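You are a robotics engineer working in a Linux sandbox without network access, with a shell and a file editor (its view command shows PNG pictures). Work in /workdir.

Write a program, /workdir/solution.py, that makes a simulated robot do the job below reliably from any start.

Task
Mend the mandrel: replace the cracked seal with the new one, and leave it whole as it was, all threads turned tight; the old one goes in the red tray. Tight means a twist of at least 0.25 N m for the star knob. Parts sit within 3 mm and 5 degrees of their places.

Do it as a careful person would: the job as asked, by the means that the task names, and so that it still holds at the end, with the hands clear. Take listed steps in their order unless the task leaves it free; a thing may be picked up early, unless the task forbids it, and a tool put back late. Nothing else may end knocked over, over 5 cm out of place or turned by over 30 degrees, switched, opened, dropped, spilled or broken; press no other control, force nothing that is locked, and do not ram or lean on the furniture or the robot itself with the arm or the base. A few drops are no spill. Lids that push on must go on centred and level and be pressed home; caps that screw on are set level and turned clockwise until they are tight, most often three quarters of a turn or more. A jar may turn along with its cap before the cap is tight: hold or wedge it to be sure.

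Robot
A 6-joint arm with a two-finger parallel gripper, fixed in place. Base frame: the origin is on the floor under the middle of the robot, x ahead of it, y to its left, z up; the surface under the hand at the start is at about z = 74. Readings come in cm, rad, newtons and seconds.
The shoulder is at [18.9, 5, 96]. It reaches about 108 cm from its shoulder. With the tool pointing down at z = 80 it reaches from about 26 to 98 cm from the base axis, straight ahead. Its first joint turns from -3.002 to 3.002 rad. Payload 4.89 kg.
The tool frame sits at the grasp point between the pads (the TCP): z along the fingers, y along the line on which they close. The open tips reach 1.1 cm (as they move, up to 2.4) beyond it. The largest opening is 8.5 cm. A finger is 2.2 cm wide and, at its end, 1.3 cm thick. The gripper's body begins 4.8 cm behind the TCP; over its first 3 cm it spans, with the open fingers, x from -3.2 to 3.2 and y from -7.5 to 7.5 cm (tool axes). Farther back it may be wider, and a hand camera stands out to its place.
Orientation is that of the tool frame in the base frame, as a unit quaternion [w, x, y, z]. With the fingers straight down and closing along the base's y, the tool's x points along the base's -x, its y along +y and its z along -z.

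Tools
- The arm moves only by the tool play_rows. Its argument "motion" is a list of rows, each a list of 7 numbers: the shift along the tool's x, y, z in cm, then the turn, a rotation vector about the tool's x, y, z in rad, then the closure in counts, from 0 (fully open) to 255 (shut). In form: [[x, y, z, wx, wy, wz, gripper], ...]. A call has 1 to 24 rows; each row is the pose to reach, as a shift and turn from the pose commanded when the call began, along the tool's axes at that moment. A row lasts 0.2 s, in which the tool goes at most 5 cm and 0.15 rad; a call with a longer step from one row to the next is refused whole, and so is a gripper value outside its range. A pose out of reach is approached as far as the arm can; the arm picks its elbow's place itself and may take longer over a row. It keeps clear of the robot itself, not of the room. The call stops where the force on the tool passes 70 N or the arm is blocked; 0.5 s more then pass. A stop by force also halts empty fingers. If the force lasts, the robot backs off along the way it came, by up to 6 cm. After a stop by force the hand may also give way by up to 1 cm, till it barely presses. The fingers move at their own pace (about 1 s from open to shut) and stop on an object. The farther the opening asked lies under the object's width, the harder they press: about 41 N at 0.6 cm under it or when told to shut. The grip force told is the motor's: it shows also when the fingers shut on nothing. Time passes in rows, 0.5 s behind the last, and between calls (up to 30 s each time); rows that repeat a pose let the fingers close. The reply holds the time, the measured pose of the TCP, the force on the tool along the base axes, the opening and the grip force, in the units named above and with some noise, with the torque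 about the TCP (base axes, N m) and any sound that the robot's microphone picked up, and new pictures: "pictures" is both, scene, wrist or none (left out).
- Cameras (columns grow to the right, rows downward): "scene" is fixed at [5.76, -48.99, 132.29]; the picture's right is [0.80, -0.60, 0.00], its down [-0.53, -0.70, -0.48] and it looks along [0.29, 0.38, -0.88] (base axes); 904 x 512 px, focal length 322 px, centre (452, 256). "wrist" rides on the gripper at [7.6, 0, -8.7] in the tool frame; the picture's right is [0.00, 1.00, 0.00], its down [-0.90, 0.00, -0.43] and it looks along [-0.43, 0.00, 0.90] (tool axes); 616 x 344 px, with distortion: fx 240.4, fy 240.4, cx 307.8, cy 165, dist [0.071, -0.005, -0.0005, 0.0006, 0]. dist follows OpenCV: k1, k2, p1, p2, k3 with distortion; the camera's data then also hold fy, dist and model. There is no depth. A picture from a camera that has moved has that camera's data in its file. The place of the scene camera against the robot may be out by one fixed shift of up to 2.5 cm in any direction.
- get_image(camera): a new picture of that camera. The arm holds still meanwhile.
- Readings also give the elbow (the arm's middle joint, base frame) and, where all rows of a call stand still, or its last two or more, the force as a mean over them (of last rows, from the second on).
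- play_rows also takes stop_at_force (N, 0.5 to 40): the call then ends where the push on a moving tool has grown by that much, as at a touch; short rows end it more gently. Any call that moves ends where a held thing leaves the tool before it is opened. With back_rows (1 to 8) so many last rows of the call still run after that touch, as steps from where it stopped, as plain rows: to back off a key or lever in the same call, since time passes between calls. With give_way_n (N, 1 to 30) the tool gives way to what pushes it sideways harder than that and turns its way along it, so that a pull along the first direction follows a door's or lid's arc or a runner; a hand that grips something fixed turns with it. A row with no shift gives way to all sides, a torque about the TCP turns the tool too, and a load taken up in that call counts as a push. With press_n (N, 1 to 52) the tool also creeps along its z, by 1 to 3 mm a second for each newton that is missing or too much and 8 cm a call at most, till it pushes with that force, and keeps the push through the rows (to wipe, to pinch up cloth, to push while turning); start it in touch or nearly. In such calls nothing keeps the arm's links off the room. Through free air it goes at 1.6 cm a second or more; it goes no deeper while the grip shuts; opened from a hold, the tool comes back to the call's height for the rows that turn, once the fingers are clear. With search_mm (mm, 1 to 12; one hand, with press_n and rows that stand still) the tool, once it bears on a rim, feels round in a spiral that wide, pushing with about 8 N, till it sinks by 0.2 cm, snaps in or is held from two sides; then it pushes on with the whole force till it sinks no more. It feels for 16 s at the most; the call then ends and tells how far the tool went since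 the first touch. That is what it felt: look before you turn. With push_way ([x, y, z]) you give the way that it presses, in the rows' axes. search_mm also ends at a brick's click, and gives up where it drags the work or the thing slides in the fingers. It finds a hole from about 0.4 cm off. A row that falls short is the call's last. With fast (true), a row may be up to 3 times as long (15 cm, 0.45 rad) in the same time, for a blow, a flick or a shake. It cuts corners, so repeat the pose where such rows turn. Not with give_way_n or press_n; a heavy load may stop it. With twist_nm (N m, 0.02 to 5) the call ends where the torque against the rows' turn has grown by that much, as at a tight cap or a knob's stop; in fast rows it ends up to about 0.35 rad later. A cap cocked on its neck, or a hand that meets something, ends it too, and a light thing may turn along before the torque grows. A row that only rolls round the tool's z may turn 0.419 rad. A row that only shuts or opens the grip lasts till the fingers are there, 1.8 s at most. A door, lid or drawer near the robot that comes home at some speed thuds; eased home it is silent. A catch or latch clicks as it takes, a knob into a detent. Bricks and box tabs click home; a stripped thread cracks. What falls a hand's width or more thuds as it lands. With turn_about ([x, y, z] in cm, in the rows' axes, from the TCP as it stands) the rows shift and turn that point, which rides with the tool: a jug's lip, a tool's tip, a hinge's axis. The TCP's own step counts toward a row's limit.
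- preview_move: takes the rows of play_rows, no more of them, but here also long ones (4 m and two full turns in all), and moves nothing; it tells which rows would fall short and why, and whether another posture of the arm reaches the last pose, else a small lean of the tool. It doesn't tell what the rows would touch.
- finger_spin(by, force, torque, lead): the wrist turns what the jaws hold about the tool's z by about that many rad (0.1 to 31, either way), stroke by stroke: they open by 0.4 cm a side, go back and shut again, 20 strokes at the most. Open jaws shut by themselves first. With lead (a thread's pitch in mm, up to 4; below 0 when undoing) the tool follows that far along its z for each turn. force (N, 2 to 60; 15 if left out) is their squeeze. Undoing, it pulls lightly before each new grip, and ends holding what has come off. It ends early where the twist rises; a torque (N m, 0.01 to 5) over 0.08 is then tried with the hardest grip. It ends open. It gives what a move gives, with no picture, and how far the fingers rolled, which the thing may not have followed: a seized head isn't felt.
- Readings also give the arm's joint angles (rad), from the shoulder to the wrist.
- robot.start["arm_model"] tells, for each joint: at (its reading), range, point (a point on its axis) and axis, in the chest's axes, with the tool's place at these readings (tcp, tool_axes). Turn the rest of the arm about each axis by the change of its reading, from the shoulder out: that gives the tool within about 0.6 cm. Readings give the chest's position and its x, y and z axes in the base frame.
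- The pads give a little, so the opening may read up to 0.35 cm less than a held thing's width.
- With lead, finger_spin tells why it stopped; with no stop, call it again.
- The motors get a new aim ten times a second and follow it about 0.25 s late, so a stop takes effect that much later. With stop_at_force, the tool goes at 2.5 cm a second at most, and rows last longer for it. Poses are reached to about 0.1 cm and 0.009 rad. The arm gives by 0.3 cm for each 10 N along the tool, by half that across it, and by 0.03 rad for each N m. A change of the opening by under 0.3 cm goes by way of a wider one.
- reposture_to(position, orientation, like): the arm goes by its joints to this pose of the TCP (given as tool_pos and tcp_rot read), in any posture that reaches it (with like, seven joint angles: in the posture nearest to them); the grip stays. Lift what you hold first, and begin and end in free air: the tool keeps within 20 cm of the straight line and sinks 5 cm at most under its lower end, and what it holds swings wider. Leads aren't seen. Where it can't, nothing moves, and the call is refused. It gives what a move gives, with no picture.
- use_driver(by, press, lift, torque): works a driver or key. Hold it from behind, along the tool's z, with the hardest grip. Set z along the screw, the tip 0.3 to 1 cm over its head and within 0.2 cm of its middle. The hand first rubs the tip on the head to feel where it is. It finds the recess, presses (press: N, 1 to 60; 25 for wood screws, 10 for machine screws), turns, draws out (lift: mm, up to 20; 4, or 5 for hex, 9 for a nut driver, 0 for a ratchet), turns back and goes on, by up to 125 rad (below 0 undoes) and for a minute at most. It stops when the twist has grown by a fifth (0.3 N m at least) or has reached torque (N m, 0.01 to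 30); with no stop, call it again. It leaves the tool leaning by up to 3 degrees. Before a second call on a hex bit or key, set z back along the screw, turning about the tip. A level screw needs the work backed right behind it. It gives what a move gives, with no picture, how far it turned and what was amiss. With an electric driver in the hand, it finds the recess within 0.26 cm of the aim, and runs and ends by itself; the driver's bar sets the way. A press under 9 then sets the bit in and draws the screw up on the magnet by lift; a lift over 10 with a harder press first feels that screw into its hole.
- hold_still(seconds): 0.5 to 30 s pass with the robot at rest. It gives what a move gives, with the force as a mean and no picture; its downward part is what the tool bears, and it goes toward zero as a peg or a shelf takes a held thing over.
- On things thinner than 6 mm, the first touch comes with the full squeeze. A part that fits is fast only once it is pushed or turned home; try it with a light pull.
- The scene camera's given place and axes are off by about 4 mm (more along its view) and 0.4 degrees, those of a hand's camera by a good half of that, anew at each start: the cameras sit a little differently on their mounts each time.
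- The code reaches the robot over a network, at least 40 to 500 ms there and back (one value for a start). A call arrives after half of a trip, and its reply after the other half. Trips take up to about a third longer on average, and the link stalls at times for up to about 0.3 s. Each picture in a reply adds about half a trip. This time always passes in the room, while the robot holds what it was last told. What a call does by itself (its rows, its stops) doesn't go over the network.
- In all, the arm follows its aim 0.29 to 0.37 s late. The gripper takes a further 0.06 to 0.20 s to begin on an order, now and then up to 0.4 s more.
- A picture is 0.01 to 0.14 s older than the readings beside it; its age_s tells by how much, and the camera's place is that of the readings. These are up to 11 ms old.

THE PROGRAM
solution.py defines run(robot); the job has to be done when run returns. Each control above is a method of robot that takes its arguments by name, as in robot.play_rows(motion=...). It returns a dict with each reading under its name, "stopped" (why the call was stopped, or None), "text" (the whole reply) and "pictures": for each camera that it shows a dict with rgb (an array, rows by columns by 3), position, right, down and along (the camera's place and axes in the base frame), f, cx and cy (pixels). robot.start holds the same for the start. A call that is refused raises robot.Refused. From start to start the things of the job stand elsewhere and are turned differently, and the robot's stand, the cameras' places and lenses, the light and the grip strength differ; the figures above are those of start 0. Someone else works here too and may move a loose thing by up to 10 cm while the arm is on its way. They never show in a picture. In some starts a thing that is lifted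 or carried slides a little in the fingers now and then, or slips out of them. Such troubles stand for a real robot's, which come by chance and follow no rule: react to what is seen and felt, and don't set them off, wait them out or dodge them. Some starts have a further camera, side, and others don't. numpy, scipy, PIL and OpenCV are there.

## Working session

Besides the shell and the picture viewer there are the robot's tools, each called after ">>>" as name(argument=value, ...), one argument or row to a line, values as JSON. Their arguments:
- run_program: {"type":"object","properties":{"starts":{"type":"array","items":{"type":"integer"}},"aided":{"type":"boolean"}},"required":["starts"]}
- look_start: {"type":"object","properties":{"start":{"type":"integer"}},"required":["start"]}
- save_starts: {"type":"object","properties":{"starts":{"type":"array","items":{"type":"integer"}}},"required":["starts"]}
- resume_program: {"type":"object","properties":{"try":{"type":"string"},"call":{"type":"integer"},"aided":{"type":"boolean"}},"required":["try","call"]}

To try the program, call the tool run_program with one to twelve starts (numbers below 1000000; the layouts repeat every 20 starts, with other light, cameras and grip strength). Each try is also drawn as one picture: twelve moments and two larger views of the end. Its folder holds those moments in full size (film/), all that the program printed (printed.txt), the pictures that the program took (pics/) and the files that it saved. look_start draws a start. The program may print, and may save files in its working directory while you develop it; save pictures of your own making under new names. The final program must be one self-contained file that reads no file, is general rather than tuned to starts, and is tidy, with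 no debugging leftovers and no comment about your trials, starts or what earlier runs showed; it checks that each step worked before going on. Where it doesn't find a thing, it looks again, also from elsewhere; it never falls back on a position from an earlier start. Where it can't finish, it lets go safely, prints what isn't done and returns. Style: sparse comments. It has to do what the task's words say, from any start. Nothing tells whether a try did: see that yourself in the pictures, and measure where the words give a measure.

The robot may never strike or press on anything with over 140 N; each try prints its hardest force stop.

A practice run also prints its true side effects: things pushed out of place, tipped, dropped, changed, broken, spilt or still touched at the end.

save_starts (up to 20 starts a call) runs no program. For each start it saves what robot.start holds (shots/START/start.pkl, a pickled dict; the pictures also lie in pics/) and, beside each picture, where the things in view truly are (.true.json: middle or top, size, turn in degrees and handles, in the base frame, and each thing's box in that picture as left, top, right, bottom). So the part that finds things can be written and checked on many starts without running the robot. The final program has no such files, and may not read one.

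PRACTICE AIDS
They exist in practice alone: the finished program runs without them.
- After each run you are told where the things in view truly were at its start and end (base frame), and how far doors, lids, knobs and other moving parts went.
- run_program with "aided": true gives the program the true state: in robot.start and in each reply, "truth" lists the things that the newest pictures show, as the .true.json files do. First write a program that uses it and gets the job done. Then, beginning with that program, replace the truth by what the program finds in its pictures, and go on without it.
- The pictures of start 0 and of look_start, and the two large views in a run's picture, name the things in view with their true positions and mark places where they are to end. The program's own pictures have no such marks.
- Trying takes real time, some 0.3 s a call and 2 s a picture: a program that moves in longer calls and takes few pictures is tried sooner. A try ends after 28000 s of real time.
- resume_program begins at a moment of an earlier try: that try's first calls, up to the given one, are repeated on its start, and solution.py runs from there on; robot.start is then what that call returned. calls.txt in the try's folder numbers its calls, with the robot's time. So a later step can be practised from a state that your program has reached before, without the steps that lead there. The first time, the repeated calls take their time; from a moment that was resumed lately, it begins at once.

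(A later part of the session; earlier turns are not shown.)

>>> run_program(
  starts=[286,225,228,234,245,248,306,254],
  aided=true,
)

```text
start 286: the program ran to its end; ended at 1016 s after 522 calls; force stops 0; side effects: none; picture: runs/032_start286/film.png
truly, at the start (base frame, cm): new seal middle [71.9, -64.9, 74.9], turned -151.0 degrees; star knob middle [50.0, -51.0, 80.9], turned -180.0 degrees; cracked seal middle [50.0, -51.0, 78.3], turned -180.0 degrees; red tray top [31.4, -64.5, 74.4], turned -157.0 degrees; tray middle [31.4, -64.5, 75.7], turned -157.0 degrees
truly, at the end (base frame, cm): new seal middle [50.0, -51.0, 78.3], turned 171.0 degrees; star knob middle [50.0, -51.0, 80.9], turned 44.0 degrees; cracked seal middle [31.5, -64.5, 75.3], turned -157.0 degrees; red tray top [31.4, -64.5, 74.4], turned -157.0 degrees; tray middle [31.4, -64.5, 75.7], turned -157.0 degrees; leaflet middle [73.5, -83.7, 87.3], turned 176.0 degrees
truly, parts that move: ball valve lever turns from 90 (shut) to 0 (open) degrees: 0 at the start, 0 to 0 on the way, 0 at the end
The star knob took a twist of 0.55 N m.

start 225: the program ran to its end; ended at 1324 s after 664 calls; force stops 0; side effects: none; picture: runs/032_start225/film.png
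truly, at the start (base frame, cm): new seal middle [63.2, -54.0, 74.9], turned 85.0 degrees; star knob middle [50.0, -51.0, 80.9], turned -180.0 degrees; cracked seal middle [50.0, -51.0, 78.3], turned -180.0 degrees; red tray top [32.1, -41.5, 74.4], turned -164.0 degrees; tray middle [32.1, -41.5, 75.7], turned -164.0 degrees
truly, at the end (base frame, cm): new seal middle [50.0, -51.0, 78.3], turned 124.0 degrees; star knob middle [50.0, -51.0, 80.9], turned -17.0 degrees; cracked seal middle [32.3, -41.7, 75.3], turned -164.0 degrees; red tray top [32.1, -41.5, 74.4], turned -164.0 degrees; tray middle [32.1, -41.5, 75.7], turned -164.0 degrees; leaflet middle [71.2, -80.9, 87.3], turned -175.0 degrees
truly, parts that move: ball valve lever turns from 90 (shut) to 0 (open) degrees: 0 at the start, 0 to 0 on the way, 0 at the end
The new seal slipped out of the fingers; looking for it.
The new seal slipped out of the fingers; looking for it.
The star knob slipped out of the fingers; looking for it.
The star knob took a twist of 0.62 N m.

start 228: the program ran to its end; ended at 1172 s after 522 calls; force stops 0; side effects: none; picture: runs/032_start228/film.png
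truly, at the start (base frame, cm): new seal middle [61.4, -49.7, 74.9], turned 6.0 degrees; star knob middle [50.0, -51.0, 80.9], turned -180.0 degrees; cracked seal middle [50.0, -51.0, 78.3], turned -180.0 degrees; red tray top [34.6, -49.5, 74.4], turned 176.0 degrees; tray middle [34.6, -49.5, 75.7], turned 176.0 degrees; ball valve lever middle [15.6, -86.5, 78.8], turned to 0.0 degrees (shut 90.0, open 0.0)
truly, at the end (base frame, cm): new seal middle [50.0, -51.0, 78.3], turned 34.0 degrees; star knob middle [50.0, -51.0, 80.9], turned 45.0 degrees; cracked seal middle [34.9, -49.6, 75.3], turned 176.0 degrees; red tray top [34.6, -49.6, 74.4], turned 176.0 degrees; tray middle [34.6, -49.6, 75.7], turned 176.0 degrees; leaflet middle [62.5, -88.5, 87.3], turned 177.0 degrees
truly, parts that move: ball valve lever turns from 90 (shut) to 0 (open) degrees: 0 at the start, 0 to 0 on the way, 0 at the end
The cracked seal slipped out of the fingers; looking for it.
The new seal slipped out of the fingers; looking for it.
The star knob took a twist of 0.63 N m.

start 234: the program ran to its end; ended at 487 s after 339 calls; force stops 0; side effects: none; picture: runs/032_start234/film.png
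truly, at the start (base frame, cm): new seal middle [74.1, -55.4, 74.9], turned -154.0 degrees; star knob middle [50.0, -61.0, 80.9], turned 180.0 degrees; cracked seal middle [50.0, -61.0, 78.3], turned 180.0 degrees; red tray top [29.9, -65.9, 74.4], turned -168.0 degrees
truly, at the end (base frame, cm): new seal middle [79.3, -73.2, 74.9], turned -107.0 degrees; star knob middle [48.8, -49.8, 75.7], turned 121.0 degrees; cracked seal middle [30.0, -66.0, 75.3], turned -168.0 degrees; red tray top [29.9, -65.9, 74.4], turned -168.0 degrees
truly, parts that move: ball valve lever turns from 90 (shut) to 0 (open) degrees: 0 at the start, 0 to 0 on the way, 0 at the end
Stopped: the new seal was not found. Not done: fit the new seal; screw the star knob on tight; check that the cracked seal is still in the tray; check the mandrel.

start 245: the program ran to its end; ended at 941 s after 453 calls; force stops 0; side effects: none; picture: runs/032_start245/film.png
truly, at the start (base frame, cm): new seal middle [63.2, -54.0, 74.9], turned 85.0 degrees; star knob middle [50.0, -51.0, 80.9], turned 180.0 degrees; cracked seal middle [50.0, -51.0, 78.3], turned 180.0 degrees; red tray top [32.1, -41.5, 74.4], turned -164.0 degrees; tray middle [32.1, -41.5, 75.7], turned -164.0 degrees
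truly, at the end (base frame, cm): new seal middle [49.9, -51.0, 78.3], turned 78.0 degrees; star knob middle [50.0, -51.0, 80.9], turned 44.0 degrees; cracked seal middle [32.2, -41.6, 75.3], turned -164.0 degrees; red tray top [32.1, -41.5, 74.4], turned -164.0 degrees; tray middle [32.1, -41.5, 75.7], turned -164.0 degrees; leaflet middle [71.1, -80.9, 87.3], turned -175.0 degrees
The star knob took a twist of 0.50 N m.

start 248: the program ran to its end; ended at 1039 s after 480 calls; force stops 0; side effects: none; picture: runs/032_start248/film.png
truly, at the start (base frame, cm): new seal middle [61.4, -49.7, 74.9], turned 6.0 degrees; star knob middle [50.0, -51.0, 80.9], turned 180.0 degrees; cracked seal middle [50.0, -51.0, 78.3], turned 180.0 degrees; red tray top [34.6, -49.6, 74.4], turned 176.0 degrees
truly, at the end (base frame, cm): new seal middle [50.0, -51.0, 78.3], turned 25.0 degrees; star knob middle [50.0, -51.0, 80.9], turned 29.0 degrees; cracked seal middle [34.7, -49.7, 75.3], turned 176.0 degrees; red tray top [34.6, -49.6, 74.4], turned 176.0 degrees; tray middle [34.6, -49.6, 75.7], turned 176.0 degrees; leaflet middle [62.5, -88.5, 87.3], turned 177.0 degrees
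truly, parts that move: ball valve lever turns from 90 (shut) to 0 (open) degrees: 0 at the start, 0 to 0 on the way, 0 at the end
The new seal slipped out of the fingers; looking for it.
The star knob took a twist of 0.71 N m.

start 306: the program ran to its end; ended at 861 s after 420 calls; force stops 0; side effects: none; picture: runs/032_start306/film.png
truly, at the start (base frame, cm): new seal middle [71.9, -64.9, 74.9], turned -151.0 degrees; star knob middle [50.0, -51.0, 80.9], turned -180.0 degrees; cracked seal middle [50.0, -51.0, 78.3], turned -180.0 degrees; red tray top [31.4, -64.5, 74.4], turned -157.0 degrees; tray middle [31.4, -64.5, 75.7], turned -157.0 degrees
truly, at the end (base frame, cm): new seal middle [60.2, -56.1, 74.9], turned 0.0 degrees; star knob middle [67.0, -54.2, 75.7], turned -130.0 degrees; cracked seal middle [31.4, -64.5, 75.3], turned -157.0 degrees; red tray top [31.4, -64.5, 74.4], turned -157.0 degrees; leaflet middle [73.5, -83.7, 87.3], turned 176.0 degrees; tray middle [31.4, -64.5, 75.7], turned -157.0 degrees
truly, parts that move: ball valve lever turns from 90 (shut) to 0 (open) degrees: 0 at the start, 0 to 0 on the way, 0 at the end
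Stopped: the new seal could not be brought to its place. Not done: fit the new seal; screw the star knob on tight; check that the cracked seal is still in the tray; check the mandrel.

start 254: the program ran to its end; ended at 1019 s after 443 calls; force stops 0; side effects: none; picture: runs/032_start254/film.png
truly, at the start (base frame, cm): new seal middle [74.1, -55.4, 74.9], turned -154.0 degrees; star knob middle [50.0, -61.0, 80.9], turned -180.0 degrees; cracked seal middle [50.0, -61.0, 78.3], turned -180.0 degrees; red tray top [30.0, -65.9, 74.4], turned -168.0 degrees
truly, at the end (base frame, cm): new seal middle [70.7, -48.3, 74.9], turned -70.0 degrees; star knob middle [51.3, -49.9, 75.7], turned 62.0 degrees; cracked seal middle [29.9, -65.8, 75.3], turned -169.0 degrees; red tray top [30.0, -65.9, 74.4], turned -168.0 degrees
truly, parts that move: ball valve lever turns from 90 (shut) to 0 (open) degrees: 0 at the start, 0 to 0 on the way, 0 at the end
Stopped: the new seal could not be brought to its place. Not done: fit the new seal; screw the star knob on tight; check that the cracked seal is still in the tray; check the mandrel.
```

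```bash
cd /workdir && for s in 306 254; do echo == $s; awk '/OWN FAR/{f=1} f' runs/032_start$s/log.txt | grep -v "preview'\]" | grep 'OWN\|# inspect\|# pick\|# hover\|stand_aside.travel\|pick.travel\|out of reach\|# stand\|fingers' | cut -c1-250 | head -34; done
```

```text
== 306
== 254
```

```bash
cd /workdir; ls; ls runs | tail -30; for s in 306 254; do echo == $s; grep -v "preview'\]" runs/032_start$s/log.txt | tail -25 | cut -c1-250; cat runs/032_start$s/printed.txt | tail -5; done; cat dev/far.py
```

```text
__pycache__
dev
pics
runs
shots
solution.py
src
start0
028_start207
028_start208
028_start209
028_start210
028_start211
029_start212
029_start213
029_start214
029_start215
029_start216
029_start217
029_start218
029_start219
029_start26646
029_start48320
029_start7561
029_start930412
030_start26646
031_start226
031_start246
031_start266
031_start26646
032_start225
032_start228
032_start234
032_start245
032_start248
032_start254
032_start286
032_start306
== 306
390 pick.release.move t 805.6 p [60.48, -57.41, 86.1] yaw 135 lean 0 F [-0.8, 0.6, 0.2] Mz -0.02 w 6.72
  # pick new seal <[60.5, -57.3, 74.9] tilt 0 yaw 108.0> Pose [ 60.51 -57.3   74.9 ] tilt 0 spin 2 match 0.93 misfit 0.18 -> False cpu 0.8
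392 overviews.look.travel t 809.1 p [60.52, -57.19, 96.18] yaw 90 lean -0 F [0.01, 0.03, 0.14] Mz -0.02 w 8.52
394 inspect.look.travel t 813.5 p [60.36, -57.04, 87.1] yaw 5 lean -0 F [-0.19, -0.14, -0.15] Mz 0.02 w 8.52
396 inspect.look.travel t 817.5 p [60.42, -56.96, 86.98] yaw 94 lean -0 F [0.4, 0.3, 0.1] Mz 0.01 w 8.52
397 inspect.look.travel t 820.9 p [60.45, -56.82, 86.98] yaw 175 lean -0 F [-0.29, -0.11, 0.04] Mz 0.04 w 8.52
399 inspect.look.travel t 825.2 p [60.56, -56.97, 87.03] yaw 90 lean -0 F [0.08, 0.08, 0.19] Mz 0.01 w 8.52
  # fit_pose new seal <[60.5, -57.3, 74.9] tilt 0 yaw 108.0> [ 60.51 -57.09  76.5 ] [ 49.96 -50.95] -> Pose [ 60.5  -57.32  74.9 ] tilt 0 spin -1 match 0.94 misfit 0.12 cpu 1.8
  # inspect new seal <[60.5, -57.3, 74.9] tilt 0 yaw 108.0> [ 60.51 -56.98] 0.72 -> Pose [ 60.5  -57.32  74.9 ] tilt 0 spin -1 match 0.94 misfit 0.12 cpu 3.4
406 bring.pick.travel t 831.8 p [60.47, -57.3, 82.44] yaw 45 lean -0 F [-0.14, -0.06, -0.07] Mz 0.04 w 6.52
  # hover new seal <[60.5, -57.3, 74.9] tilt 0 yaw 108.0> Pose [ 60.49 -57.3   74.9 ] tilt 0 spin -1 match 0.95 misfit 0.05 moved [-0.01  0.02  0.  ]
407 bring.pick.move t 833.1 p [60.47, -57.3, 82.45] yaw 45 lean -0 F [0.3, 0.2, -0.7] Mz 0.02 w 6.52
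408 pick.feel_to.move t 837.9 p [60.4, -57.3, 76.52] yaw 45 lean -0 F [0.4, 0.9, 0.3] Mz 0.02 w 6.52
409 pick.fingers.roll t 840.2 p [60.41, -57.3, 76.54] yaw 45 lean -0 F [-0.04, -0.27, 0.12] Mz 0.0 w 5.16
410 pick.feel_to.move t 841.5 p [60.53, -57.23, 78.06] yaw 45 lean -0 F [-0.1, -0.6, 0.0] Mz -0.03 w 5.16
  # pick new seal <[60.5, -57.3, 76.4] tilt 0 yaw 108.0> Pose [ 60.5  -57.32  74.9 ] tilt 0 spin -1 match 0.94 misfit 0.12 -> True cpu 0.9
412 bring.put.travel t 847.2 p [60.49, -57.24, 78.47] yaw -160 lean -11 F [0.7, -0.4, 0.1] Mz 0.0 w 5.16
413 bring.put.travel t 850.8 p [60.59, -57.16, 79.0] yaw -61 lean -18 F [-0.7, -0.4, -0.4] Mz -0.03 w 5.16 out of reach, approached as far as the arm can: row 14 (row 14: joint 6 at its end (1 is at the shoulder); short by 0.3 cm and 0.087 rad)
414 lower.feel_to.move t 853.2 p [60.72, -57.18, 77.77] yaw -62 lean -18 F [-0.2, 0.2, -0.2] Mz -0.01 w 5.16 stopped in row 9: the force on the tool changed by as much as was asked; the commanded pose now lies on the row's line, as far along as the t
415 release.fingers.roll t 854.6 p [60.72, -57.18, 77.78] yaw -62 lean -18 F [0.11, -0.13, -0.05] Mz 0.02 w 6.77
416 release.feel_to.move t 856.0 p [60.69, -56.98, 79.48] yaw -62 lean -18 F [0.8, 0.5, 0.1] Mz 0.0 w 6.77
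417 lower.release.move t 857.4 p [60.71, -57.06, 84.53] yaw -62 lean -18 F [0.4, 0.9, 0.6] Mz 0.01 w 6.77
418 let_go.fingers.roll t 858.4 p [60.7, -57.06, 84.5] yaw -61 lean -18 F [-0.27, 0.14, 0.08] Mz 0.0 w 6.77
419 _run_code.let_go.move t 859.8 p [60.85, -57.09, 90.36] yaw -61 lean -18 F [-0.4, 0.4, 0.1] Mz 0.0 w 6.77
420 _run_code.let_go.move t 861.4 p [60.7, -57.0, 98.24] yaw -61 lean -18 F [-0.1, 0.0, 1.1] Mz -0.02 w 6.77
Stopped: the new seal could not be brought to its place. Not done: fit the new seal; screw the star knob on tight; check that the cracked seal is still in the tray; check the mandrel.
== 254
412 lower.release.move t 956.1 p [71.07, -49.07, 83.68] yaw -51 lean -16 F [0.1, 0.4, 0.4] Mz 0.04 w 6.74
414 overviews.look.travel t 961.2 p [71.02, -49.05, 90.08] yaw -168 lean -7 F [0.5, 0.7, -0.7] Mz -0.01 w 8.5
415 overviews.look.travel t 965.3 p [70.89, -48.89, 96.02] yaw 90 lean -0 F [-0.05, -0.17, -0.02] Mz 0.01 w 8.5
417 inspect.look.travel t 969.8 p [70.69, -48.42, 86.93] yaw 5 lean 0 F [-0.29, -0.22, -0.04] Mz 0.01 w 8.5
419 inspect.look.travel t 974.0 p [70.68, -48.44, 86.98] yaw 94 lean 0 F [-0.2, 0.2, -0.2] Mz 0.02 w 8.5
420 inspect.look.travel t 977.4 p [70.9, -48.58, 87.03] yaw 175 lean 0 F [-0.24, -0.25, -0.21] Mz 0.01 w 8.5
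422 inspect.look.travel t 981.9 p [70.79, -48.47, 87.0] yaw 90 lean 0 F [-0.19, -0.26, -0.31] Mz 0.02 w 8.5
  # fit_pose new seal <[70.8, -48.8, 74.9] tilt 0 yaw 116.0> [ 70.9 -48.6  76.5] [ 49.99 -61.02] -> Pose [ 70.89 -48.78  75.  ] tilt 0 spin 0 match 0.95 misfit 0.08 cpu 1.7
  # inspect new seal <[70.8, -48.8, 74.9] tilt 0 yaw 116.0> [ 70.83 -48.38] 0.72 -> Pose [ 70.89 -48.78  74.9 ] tilt 0 spin 0 match 0.95 misfit 0.08 cpu 3.1
429 bring.pick.travel t 989.2 p [70.81, -48.69, 82.6] yaw 135 lean -0 F [0.15, -0.36, -0.14] Mz 0.01 w 6.49
  # hover new seal <[70.8, -48.8, 74.9] tilt 0 yaw 116.0> Pose [ 70.89 -48.81  74.9 ] tilt 0 spin 0 match 0.96 misfit 0.03 moved [ 0.   -0.03  0.  ]
430 bring.pick.move t 990.5 p [70.81, -48.68, 82.61] yaw 135 lean -0 F [-0.1, -0.6, 0.2] Mz -0.06 w 6.49
431 pick.feel_to.move t 995.5 p [70.86, -48.8, 76.41] yaw 135 lean -0 F [0.0, 0.2, 0.8] Mz 0.0 w 6.49
432 pick.fingers.roll t 997.7 p [70.83, -48.82, 76.43] yaw 135 lean 0 F [0.07, -0.07, -0.03] Mz 0.01 w 5.2
433 pick.feel_to.move t 999.2 p [70.86, -48.71, 77.91] yaw 135 lean 0 F [-0.6, 0.6, 0.0] Mz 0.06 w 5.2
  # pick new seal <[70.8, -48.7, 76.3] tilt 0 yaw 116.0> Pose [ 70.89 -48.78  74.9 ] tilt 0 spin 0 match 0.95 misfit 0.08 -> True cpu 0.7
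435 bring.put.travel t 1003.9 p [70.92, -48.83, 79.21] yaw -108 lean -10 F [0.0, 0.2, -0.4] Mz 0.02 w 5.2
436 bring.put.travel t 1006.5 p [71.02, -48.65, 78.59] yaw -51 lean -15 F [0.7, 0.0, -0.6] Mz 0.0 w 5.2 out of reach, approached as far as the arm can: row 9 (row 9: joint 6 at its end (1 is at the shoulder); short by 0.7 cm and 0.175 rad)
437 lower.feel_to.move t 1009.4 p [70.95, -48.62, 76.88] yaw -51 lean -15 F [-0.7, 0.9, -0.6] Mz -0.02 w 5.2 stopped in row 10: the force on the tool changed by as much as was asked; the commanded pose now lies on the row's line, as far along as the 
438 release.fingers.roll t 1010.9 p [70.95, -48.62, 76.89] yaw -51 lean -15 F [0.07, 0.19, 0.19] Mz -0.01 w 6.69
439 release.feel_to.move t 1012.3 p [71.01, -48.74, 78.53] yaw -51 lean -15 F [-0.4, -0.3, 0.3] Mz -0.02 w 6.69
440 lower.release.move t 1013.7 p [70.92, -48.56, 83.67] yaw -51 lean -15 F [0.9, -0.2, -0.6] Mz -0.02 w 6.69
441 let_go.fingers.roll t 1015.4 p [70.92, -48.56, 83.64] yaw -51 lean -15 F [0.04, 0.13, 0.06] Mz -0.01 w 6.8
442 _run_code.let_go.move t 1016.8 p [71.02, -48.55, 89.6] yaw -51 lean -15 F [0.0, 0.2, -0.3] Mz 0.02 w 6.8
443 _run_code.let_go.move t 1018.6 p [71.03, -48.69, 98.16] yaw -51 lean -15 F [-0.1, -0.6, 0.2] Mz -0.03 w 6.8
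Stopped: the new seal could not be brought to its place. Not done: fit the new seal; screw the star knob on tight; check that the cracked seal is still in the tray; check the mandrel.

# ======== development: parts put far out
rng = np.random.default_rng()
def put_far(self, part, angle):
    hand = self.hand
    def put(part):
        for r in np.arange(rng.uniform(92, 102), 80, -1):
            spot = BASE_AXIS + r * heading(angle); yaw = angle + np.pi
            if 'short' not in hand.preview([*spot, 80, yaw, deg(-32)]): break
        self.travel(hand.place + 3 * UP, yaw, deg(-32), held=part)
        self.travel([*spot, 79.5], yaw, deg(-32), held=part); self.lower(part, BENCH)
        self.travel(drawn_in(hand.place), hand.yaw); say('  # !! OWN FAR', part.name, r); DONE.add(part)
        raise StopIteration
    try: self.bring(part, lambda pose: False, put)
    except StopIteration: pass
DONE = set()
_fit_new = Job.fit_new_seal
def fit_new_seal(self):
    y = self.bench.stud[1]
    put_far(self, NEW_SEAL, np.arcsin((y - rng.uniform(6, 10)) / 97)); _fit_new(self)
    put_far(self, KNOB, np.arcsin((y - rng.uniform(2, 8)) / 97))
Job.fit_new_seal = fit_new_seal
```

```bash
cd /workdir; cat src/c_hand.py
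```

```text
# ---------------------------------------------------------------- the hand

OPEN = 8.5
TRAVEL_Z = BENCH + 30
TURN_STEP = 0.13
BASE_AXIS = np.array([6.0, 0.0])
WRIST_RADIUS = 5.5
REACH = 103
EASY_REACH = 84


def tool_rotation(yaw, lean=0.0):
    """Fingers down and the camera toward yaw; a lean lifts the camera's side."""
    return Rotation.from_euler("ZYX", np.stack(np.broadcast_arrays(yaw, -lean, np.pi), -1))


def drawn_in(place):
    """The nearest place at which the hand can turn and rise freely."""
    arm = place[:2] - BASE_AXIS
    return np.array([*(BASE_AXIS + arm * min(1, EASY_REACH / norm(arm))), place[2]])


def measured_pose(reply):
    w, x, y, z = reply["tcp_rot"]
    return np.array(reply["tool_pos"], float), Rotation.from_quat([x, y, z, w])


def camera_pose(picture):
    axes = np.transpose([picture["right"], picture["down"], picture["along"]])
    return np.array(picture["position"], float), Rotation.from_matrix(axes)


def hand_points(width):
    """Points on the outside of the fingers, body and camera, in the tool's axes."""
    tip = np.interp(width, [4.2, 5.2, 7.0, OPEN], [2.3, 2.1, 1.65, 1.1])
    points = [[x, side * (width / 2 + out), tip - back] for side in (-1, 1) for x in (-1.1, 0, 1.1)
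              for out, back in ((0, 0), (0.65, 0), (1.3, 0), (2, 3), (3, 4.5))]
    points += [[x, y, z] for x in (-3.2, 0, 3.2) for y in np.linspace(-7.5, 7.5, 9) for z in (-4.8, -7)]
    points += [[x, y, -7] for x in (5, 7.5, 10) for y in np.linspace(-4.5, 4.5, 5)]
    points += [[*(4 * heading(a)), -z] for a in deg(np.arange(0, 360, 20)) for z in range(8, 14)]
    return np.array(points)


def wrist_line(pose):
    """Points along the middle of the arm's three wrist joints, for a pose of the tool."""
    along = tool_rotation(*pose[3:]).apply(UP)
    last = pose[:3] - 24.2 * along
    reach = last[:2] - BASE_AXIS
    across = np.array([*heading(bearing(reach) + np.arccos(min(13.3 / norm(reach), 1))), 0])
    inward = np.cross(across, along)
    middle = last + 10 * inward / norm(inward)
    corners = [last + 10 * along, last, middle, middle - 14 * across]
    return np.linspace(corners[:-1], corners[1:], 6).reshape(-1, 3)


class Hand:
    """Moves the tool and keeps track of its commanded pose, which is steadier than the readings."""

    def __init__(self, robot):
        self.robot, self.reply = robot, robot.start
        self.place, self.rotation = measured_pose(robot.start)
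        self.yaw = bearing(self.rotation.apply([1, 0, 0]))
        self.lean = 0.0
        self.width = OPEN
        self.held_width = None
        self.load = np.zeros((0, 3))

    @property
    def pose(self):
        return np.array([*self.place, self.yaw, self.lean])

    @property
    def force(self):
        return np.array(self.reply.get("mean force", self.reply["wrist_force"]))

    @property
    def closure(self):
        return max(0, 255 * (1 - self.width / OPEN))

    def points(self):
        return np.vstack([hand_points(self.held_width or self.width), self.load])

    def yaw_room(self, place):
        """The yaw at which the last joint would be mid-range over a place."""
        swing = wrap(bearing(place) - bearing(self.place))
        return self.yaw + self.reply["joint angles"][-1] + swing

    def rows(self, poses):
        shifts = self.rotation.inv().apply(poses[:, :3] - self.place)
        turns = (self.rotation.inv() * tool_rotation(poses[:, 3], poses[:, 4])).as_rotvec()
        return np.c_[shifts, turns, np.full(len(poses), self.closure)].tolist()

    def preview(self, pose):
        return self.robot.preview_move(motion=self.rows(np.array([pose], float)))["text"]

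    def reaches(self, pose, spare=1.5):
        outward = heading(bearing(pose[:2] - BASE_AXIS))
        return "short" not in self.preview([*(pose[:2] + spare * outward), *pose[2:]])

    def play(self, poses, rows, **options):
        """One call; returns whether it ran to its end."""
        start = self.pose
        self.reply = self.robot.play_rows(motion=rows, **options)
        place, rotation = measured_pose(self.reply)
        short = "out of reach" in self.reply["text"] or norm(place - poses[-1, :3]) > 1.5
        arrived = not (short or self.reply["stopped"])
        if arrived and "press_n" not in options:
            self.place, (self.yaw, self.lean) = poses[-1, :3], poses[-1, 3:]
            self.rotation = tool_rotation(self.yaw, self.lean)
        else:
            straight_down = "stop_at_force" in options and norm(poses[-1, :2] - start[:2]) < 0.01
            self.place = np.array([*start[:2], place[2]]) if straight_down else place
            self.rotation = rotation
            x = rotation.apply([1, 0, 0])
            middle = (start[3] + poses[-1, 3]) / 2
            self.yaw, self.lean = middle + wrap(bearing(x) - middle), np.arcsin(x[2])
        if self.held_width and self.reply["grip_width"] < self.held_width - 1.2:
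            self.held_width, self.load = None, self.load[:0]
            raise Slipped
        return arrived

    def follow(self, waypoints, step=3.5, settle=0, pictures=None, **options):
        """Goes through poses (x, y, z, yaw, lean), at most step cm a row; False if stopped."""
        poses = [self.pose]
        for end in waypoints:
            change = end - poses[-1]
            count = int(max(norm(change[:3]) / step, norm(change[3:]) / TURN_STEP) + 0.999) or 1
            poses.extend(np.linspace(poses[-1], end, count + 1)[1:])
        poses = np.array(poses[1:] + poses[-1:] * settle)
        calls = np.array_split(poses, (len(poses) + 22) // 23)
        for call in calls:
            if pictures and call is calls[-1]:
                options["pictures"] = pictures
            if not self.play(call, self.rows(call), **options):
                return False
        return True

    def move(self, place, yaw=None, lean=None, **options):
        pose = [*place, self.yaw if yaw is None else yaw, self.lean if lean is None else lean]
        return self.follow([np.array(pose)], **options)

    def feel_to(self, z, step=0.2, force=5):
        """Straight up or down until something touches; True if nothing did."""
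        return self.move([*self.place[:2], z], step=step, stop_at_force=force)

    def roll(self, angle, rise=0.0, rate=0.39, settle=0, **options):
        """Turns about the tool's axis, clockwise from above for a positive angle."""
        shares = np.linspace(0, 1, int(abs(angle) / rate) + 2)[1:]
        shares = np.r_[shares, [1] * settle][:, None]
        rows = shares * [0, 0, -rise, 0, 0, angle, 0] + [0, 0, 0, 0, 0, 0, self.closure]
        return self.play(self.pose + shares * [0, 0, rise, -angle, 0], rows.tolist(), **options)

    def search(self):
        """Presses down lightly and feels round for a way in; True if it sank or is held."""
        still = np.array([self.pose] * 3)
        self.play(still, self.rows(still), press_n=8, search_mm=6)
        return bool(self.reply["stopped"])

    def fingers(self, width):
        self.width, self.held_width, self.load = width, None, self.load[:0]
        self.roll(0)
        return self.reply["grip_width"]

    def hold(self, points):
        """Notes that the shut fingers hold a part with these points."""
        self.held_width = self.reply["grip_width"]
        self.load = self.rotation.inv().apply(points - self.place)

    def steady(self):
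        """Draws the tracked pose a little toward the readings; call it at rest in free air."""
        place, rotation = measured_pose(self.reply)
        self.place = self.place + 0.3 * (place - self.place)
        self.rotation = self.rotation * Rotation.from_rotvec(0.3 * (self.rotation.inv() * rotation).as_rotvec())


# ---------------------------------------------------------------- the bench

class Bench:
    """A map of what stands how high, and of where the mat is free."""

    def __init__(self, stud, plate_angle, front):
        self.stud, self.plate_angle, self.front = stud, plate_angle, front
        self.grid = Grid(stud, 70, 0.25)
        self.mat = np.zeros(self.grid.points.shape[:2], bool)
        self.card = self.mat.copy()
        self.bare = []
        self.tray = None
        self.parts = {}

    def add(self, view):
        plane = self.grid.at(BENCH)
        mat, bare, white, blue = (view.sample(m, plane) > 0.5 for m in ("mat", "bare", "white", "blue"))
        self.mat |= cv2.morphologyEx(np.uint8(mat), cv2.MORPH_OPEN, disc(4)) > 0
        self.bare = [*self.bare[-3:], bare]
        for blob in self.grid.blobs(white, 60, np.inf, 0.8):
            inside = self.hull(blob)
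            if blue[inside].mean() > 0.04:
                self.card |= inside
        self.tray = tray_pose(view, self.stud) or self.tray

    def hull(self, points):
        corners = (cv2.convexHull(np.float32(points)) - self.grid.corner) / self.grid.cell
        return cv2.fillConvexPoly(np.zeros(self.mat.shape, np.uint8), np.int32(corners), 1) > 0

    def box(self, centre, angle, half):
        return (abs(turned(self.grid.points - centre, -angle)) < half).all(2)

    def circle(self, centre, radius):
        return norm(self.grid.points - centre[:2], axis=2) < radius

    def on_mat(self):
        return self.hull(max(self.grid.blobs(self.mat, 0, np.inf), key=len))

    def heights(self, without=None):
        """The height of each cell, leaving out one part; beyond the mat, fittings may lie about."""
        top = BENCH + ~np.any(self.bare, 0) + 5 * ~self.on_mat()
        if without in self.parts:
            top[self.circle(self.parts[without].centre, without.radius + 0.4)] = BENCH
        if self.tray:
            top[self.box(*self.tray, TRAY_HALF)] = TRAY_RIM
            top[self.box(*self.tray, TRAY_HALF - 0.6)] = TRAY_FLOOR
        top[self.box(self.stud, self.plate_angle, PLATE_HALF)] = PLATE_TOP
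        top[self.circle(self.stud, 2.3)] = SEAT
        top[self.circle(self.stud, 1.0)] = STUD_TOP
        for part, pose in self.parts.items():
            if part is not without:
                points = part.points(pose)
                top = np.maximum(top, self.hull(points[:, :2]) * points[:, 2].max())
        # The instruction card leans back from its foot.
        card = self.card & ~self.mat
        depth = sum(self.grid.read(card, self.grid.points + k * heading(self.front)) for k in range(10))
        return np.maximum(top, BENCH + 2.7 * card * depth).astype(np.float32)

    def resting_z(self, points, poses, margin, without=None):
        """For each pose, the tool's height at which its points or the wrist would first touch."""
        heights = self.heights(without)
        under_tool, under_wrist = (cv2.dilate(heights, disc(r / self.grid.cell)) for r in (margin, WRIST_RADIUS))

        def depth(pose):
            tool, wrist = pose[:3] + tool_rotation(*pose[3:]).apply(points), wrist_line(pose)
            return max((self.grid.read(under_tool, tool) - tool[:, 2]).max(),
                       (self.grid.read(under_wrist, wrist) - wrist[:, 2]).max() + WRIST_RADIUS)

        return np.array([pose[2] + depth(pose) for pose in poses])

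    def clash(self, points, poses, margin, without):
        return np.maximum(self.resting_z(points, poses, margin, without) - poses[:, 2], 0)

    def free_spots(self, near):
        """Roomy places on the mat, close by and well in from its edge, the best first."""
        def depth(cells):
            return cv2.distanceTransform(np.uint8(cells), cv2.DIST_L2, 5) * self.grid.cell

        on_mat = self.on_mat()
        taken = cv2.morphologyEx(np.uint8(self.heights() > BENCH), cv2.MORPH_OPEN, disc(1)) > 0
        room = depth(on_mat & ~taken)
        cost = (norm(self.grid.points - near[:2], axis=2) - 4 * np.minimum(room, 6.5)
                - np.minimum(depth(on_mat), 18) + np.maximum(norm(self.grid.points, axis=2) - 80, 0) * 3)
        cost[room < 4] = np.inf
        spots = []
        while len(spots) < 6 and np.isfinite(cost.min()):
            spots.append(self.grid.points.reshape(-1, 2)[cost.argmin()])
            cost[self.circle(spots[-1], 6)] = np.inf
        return spots
```

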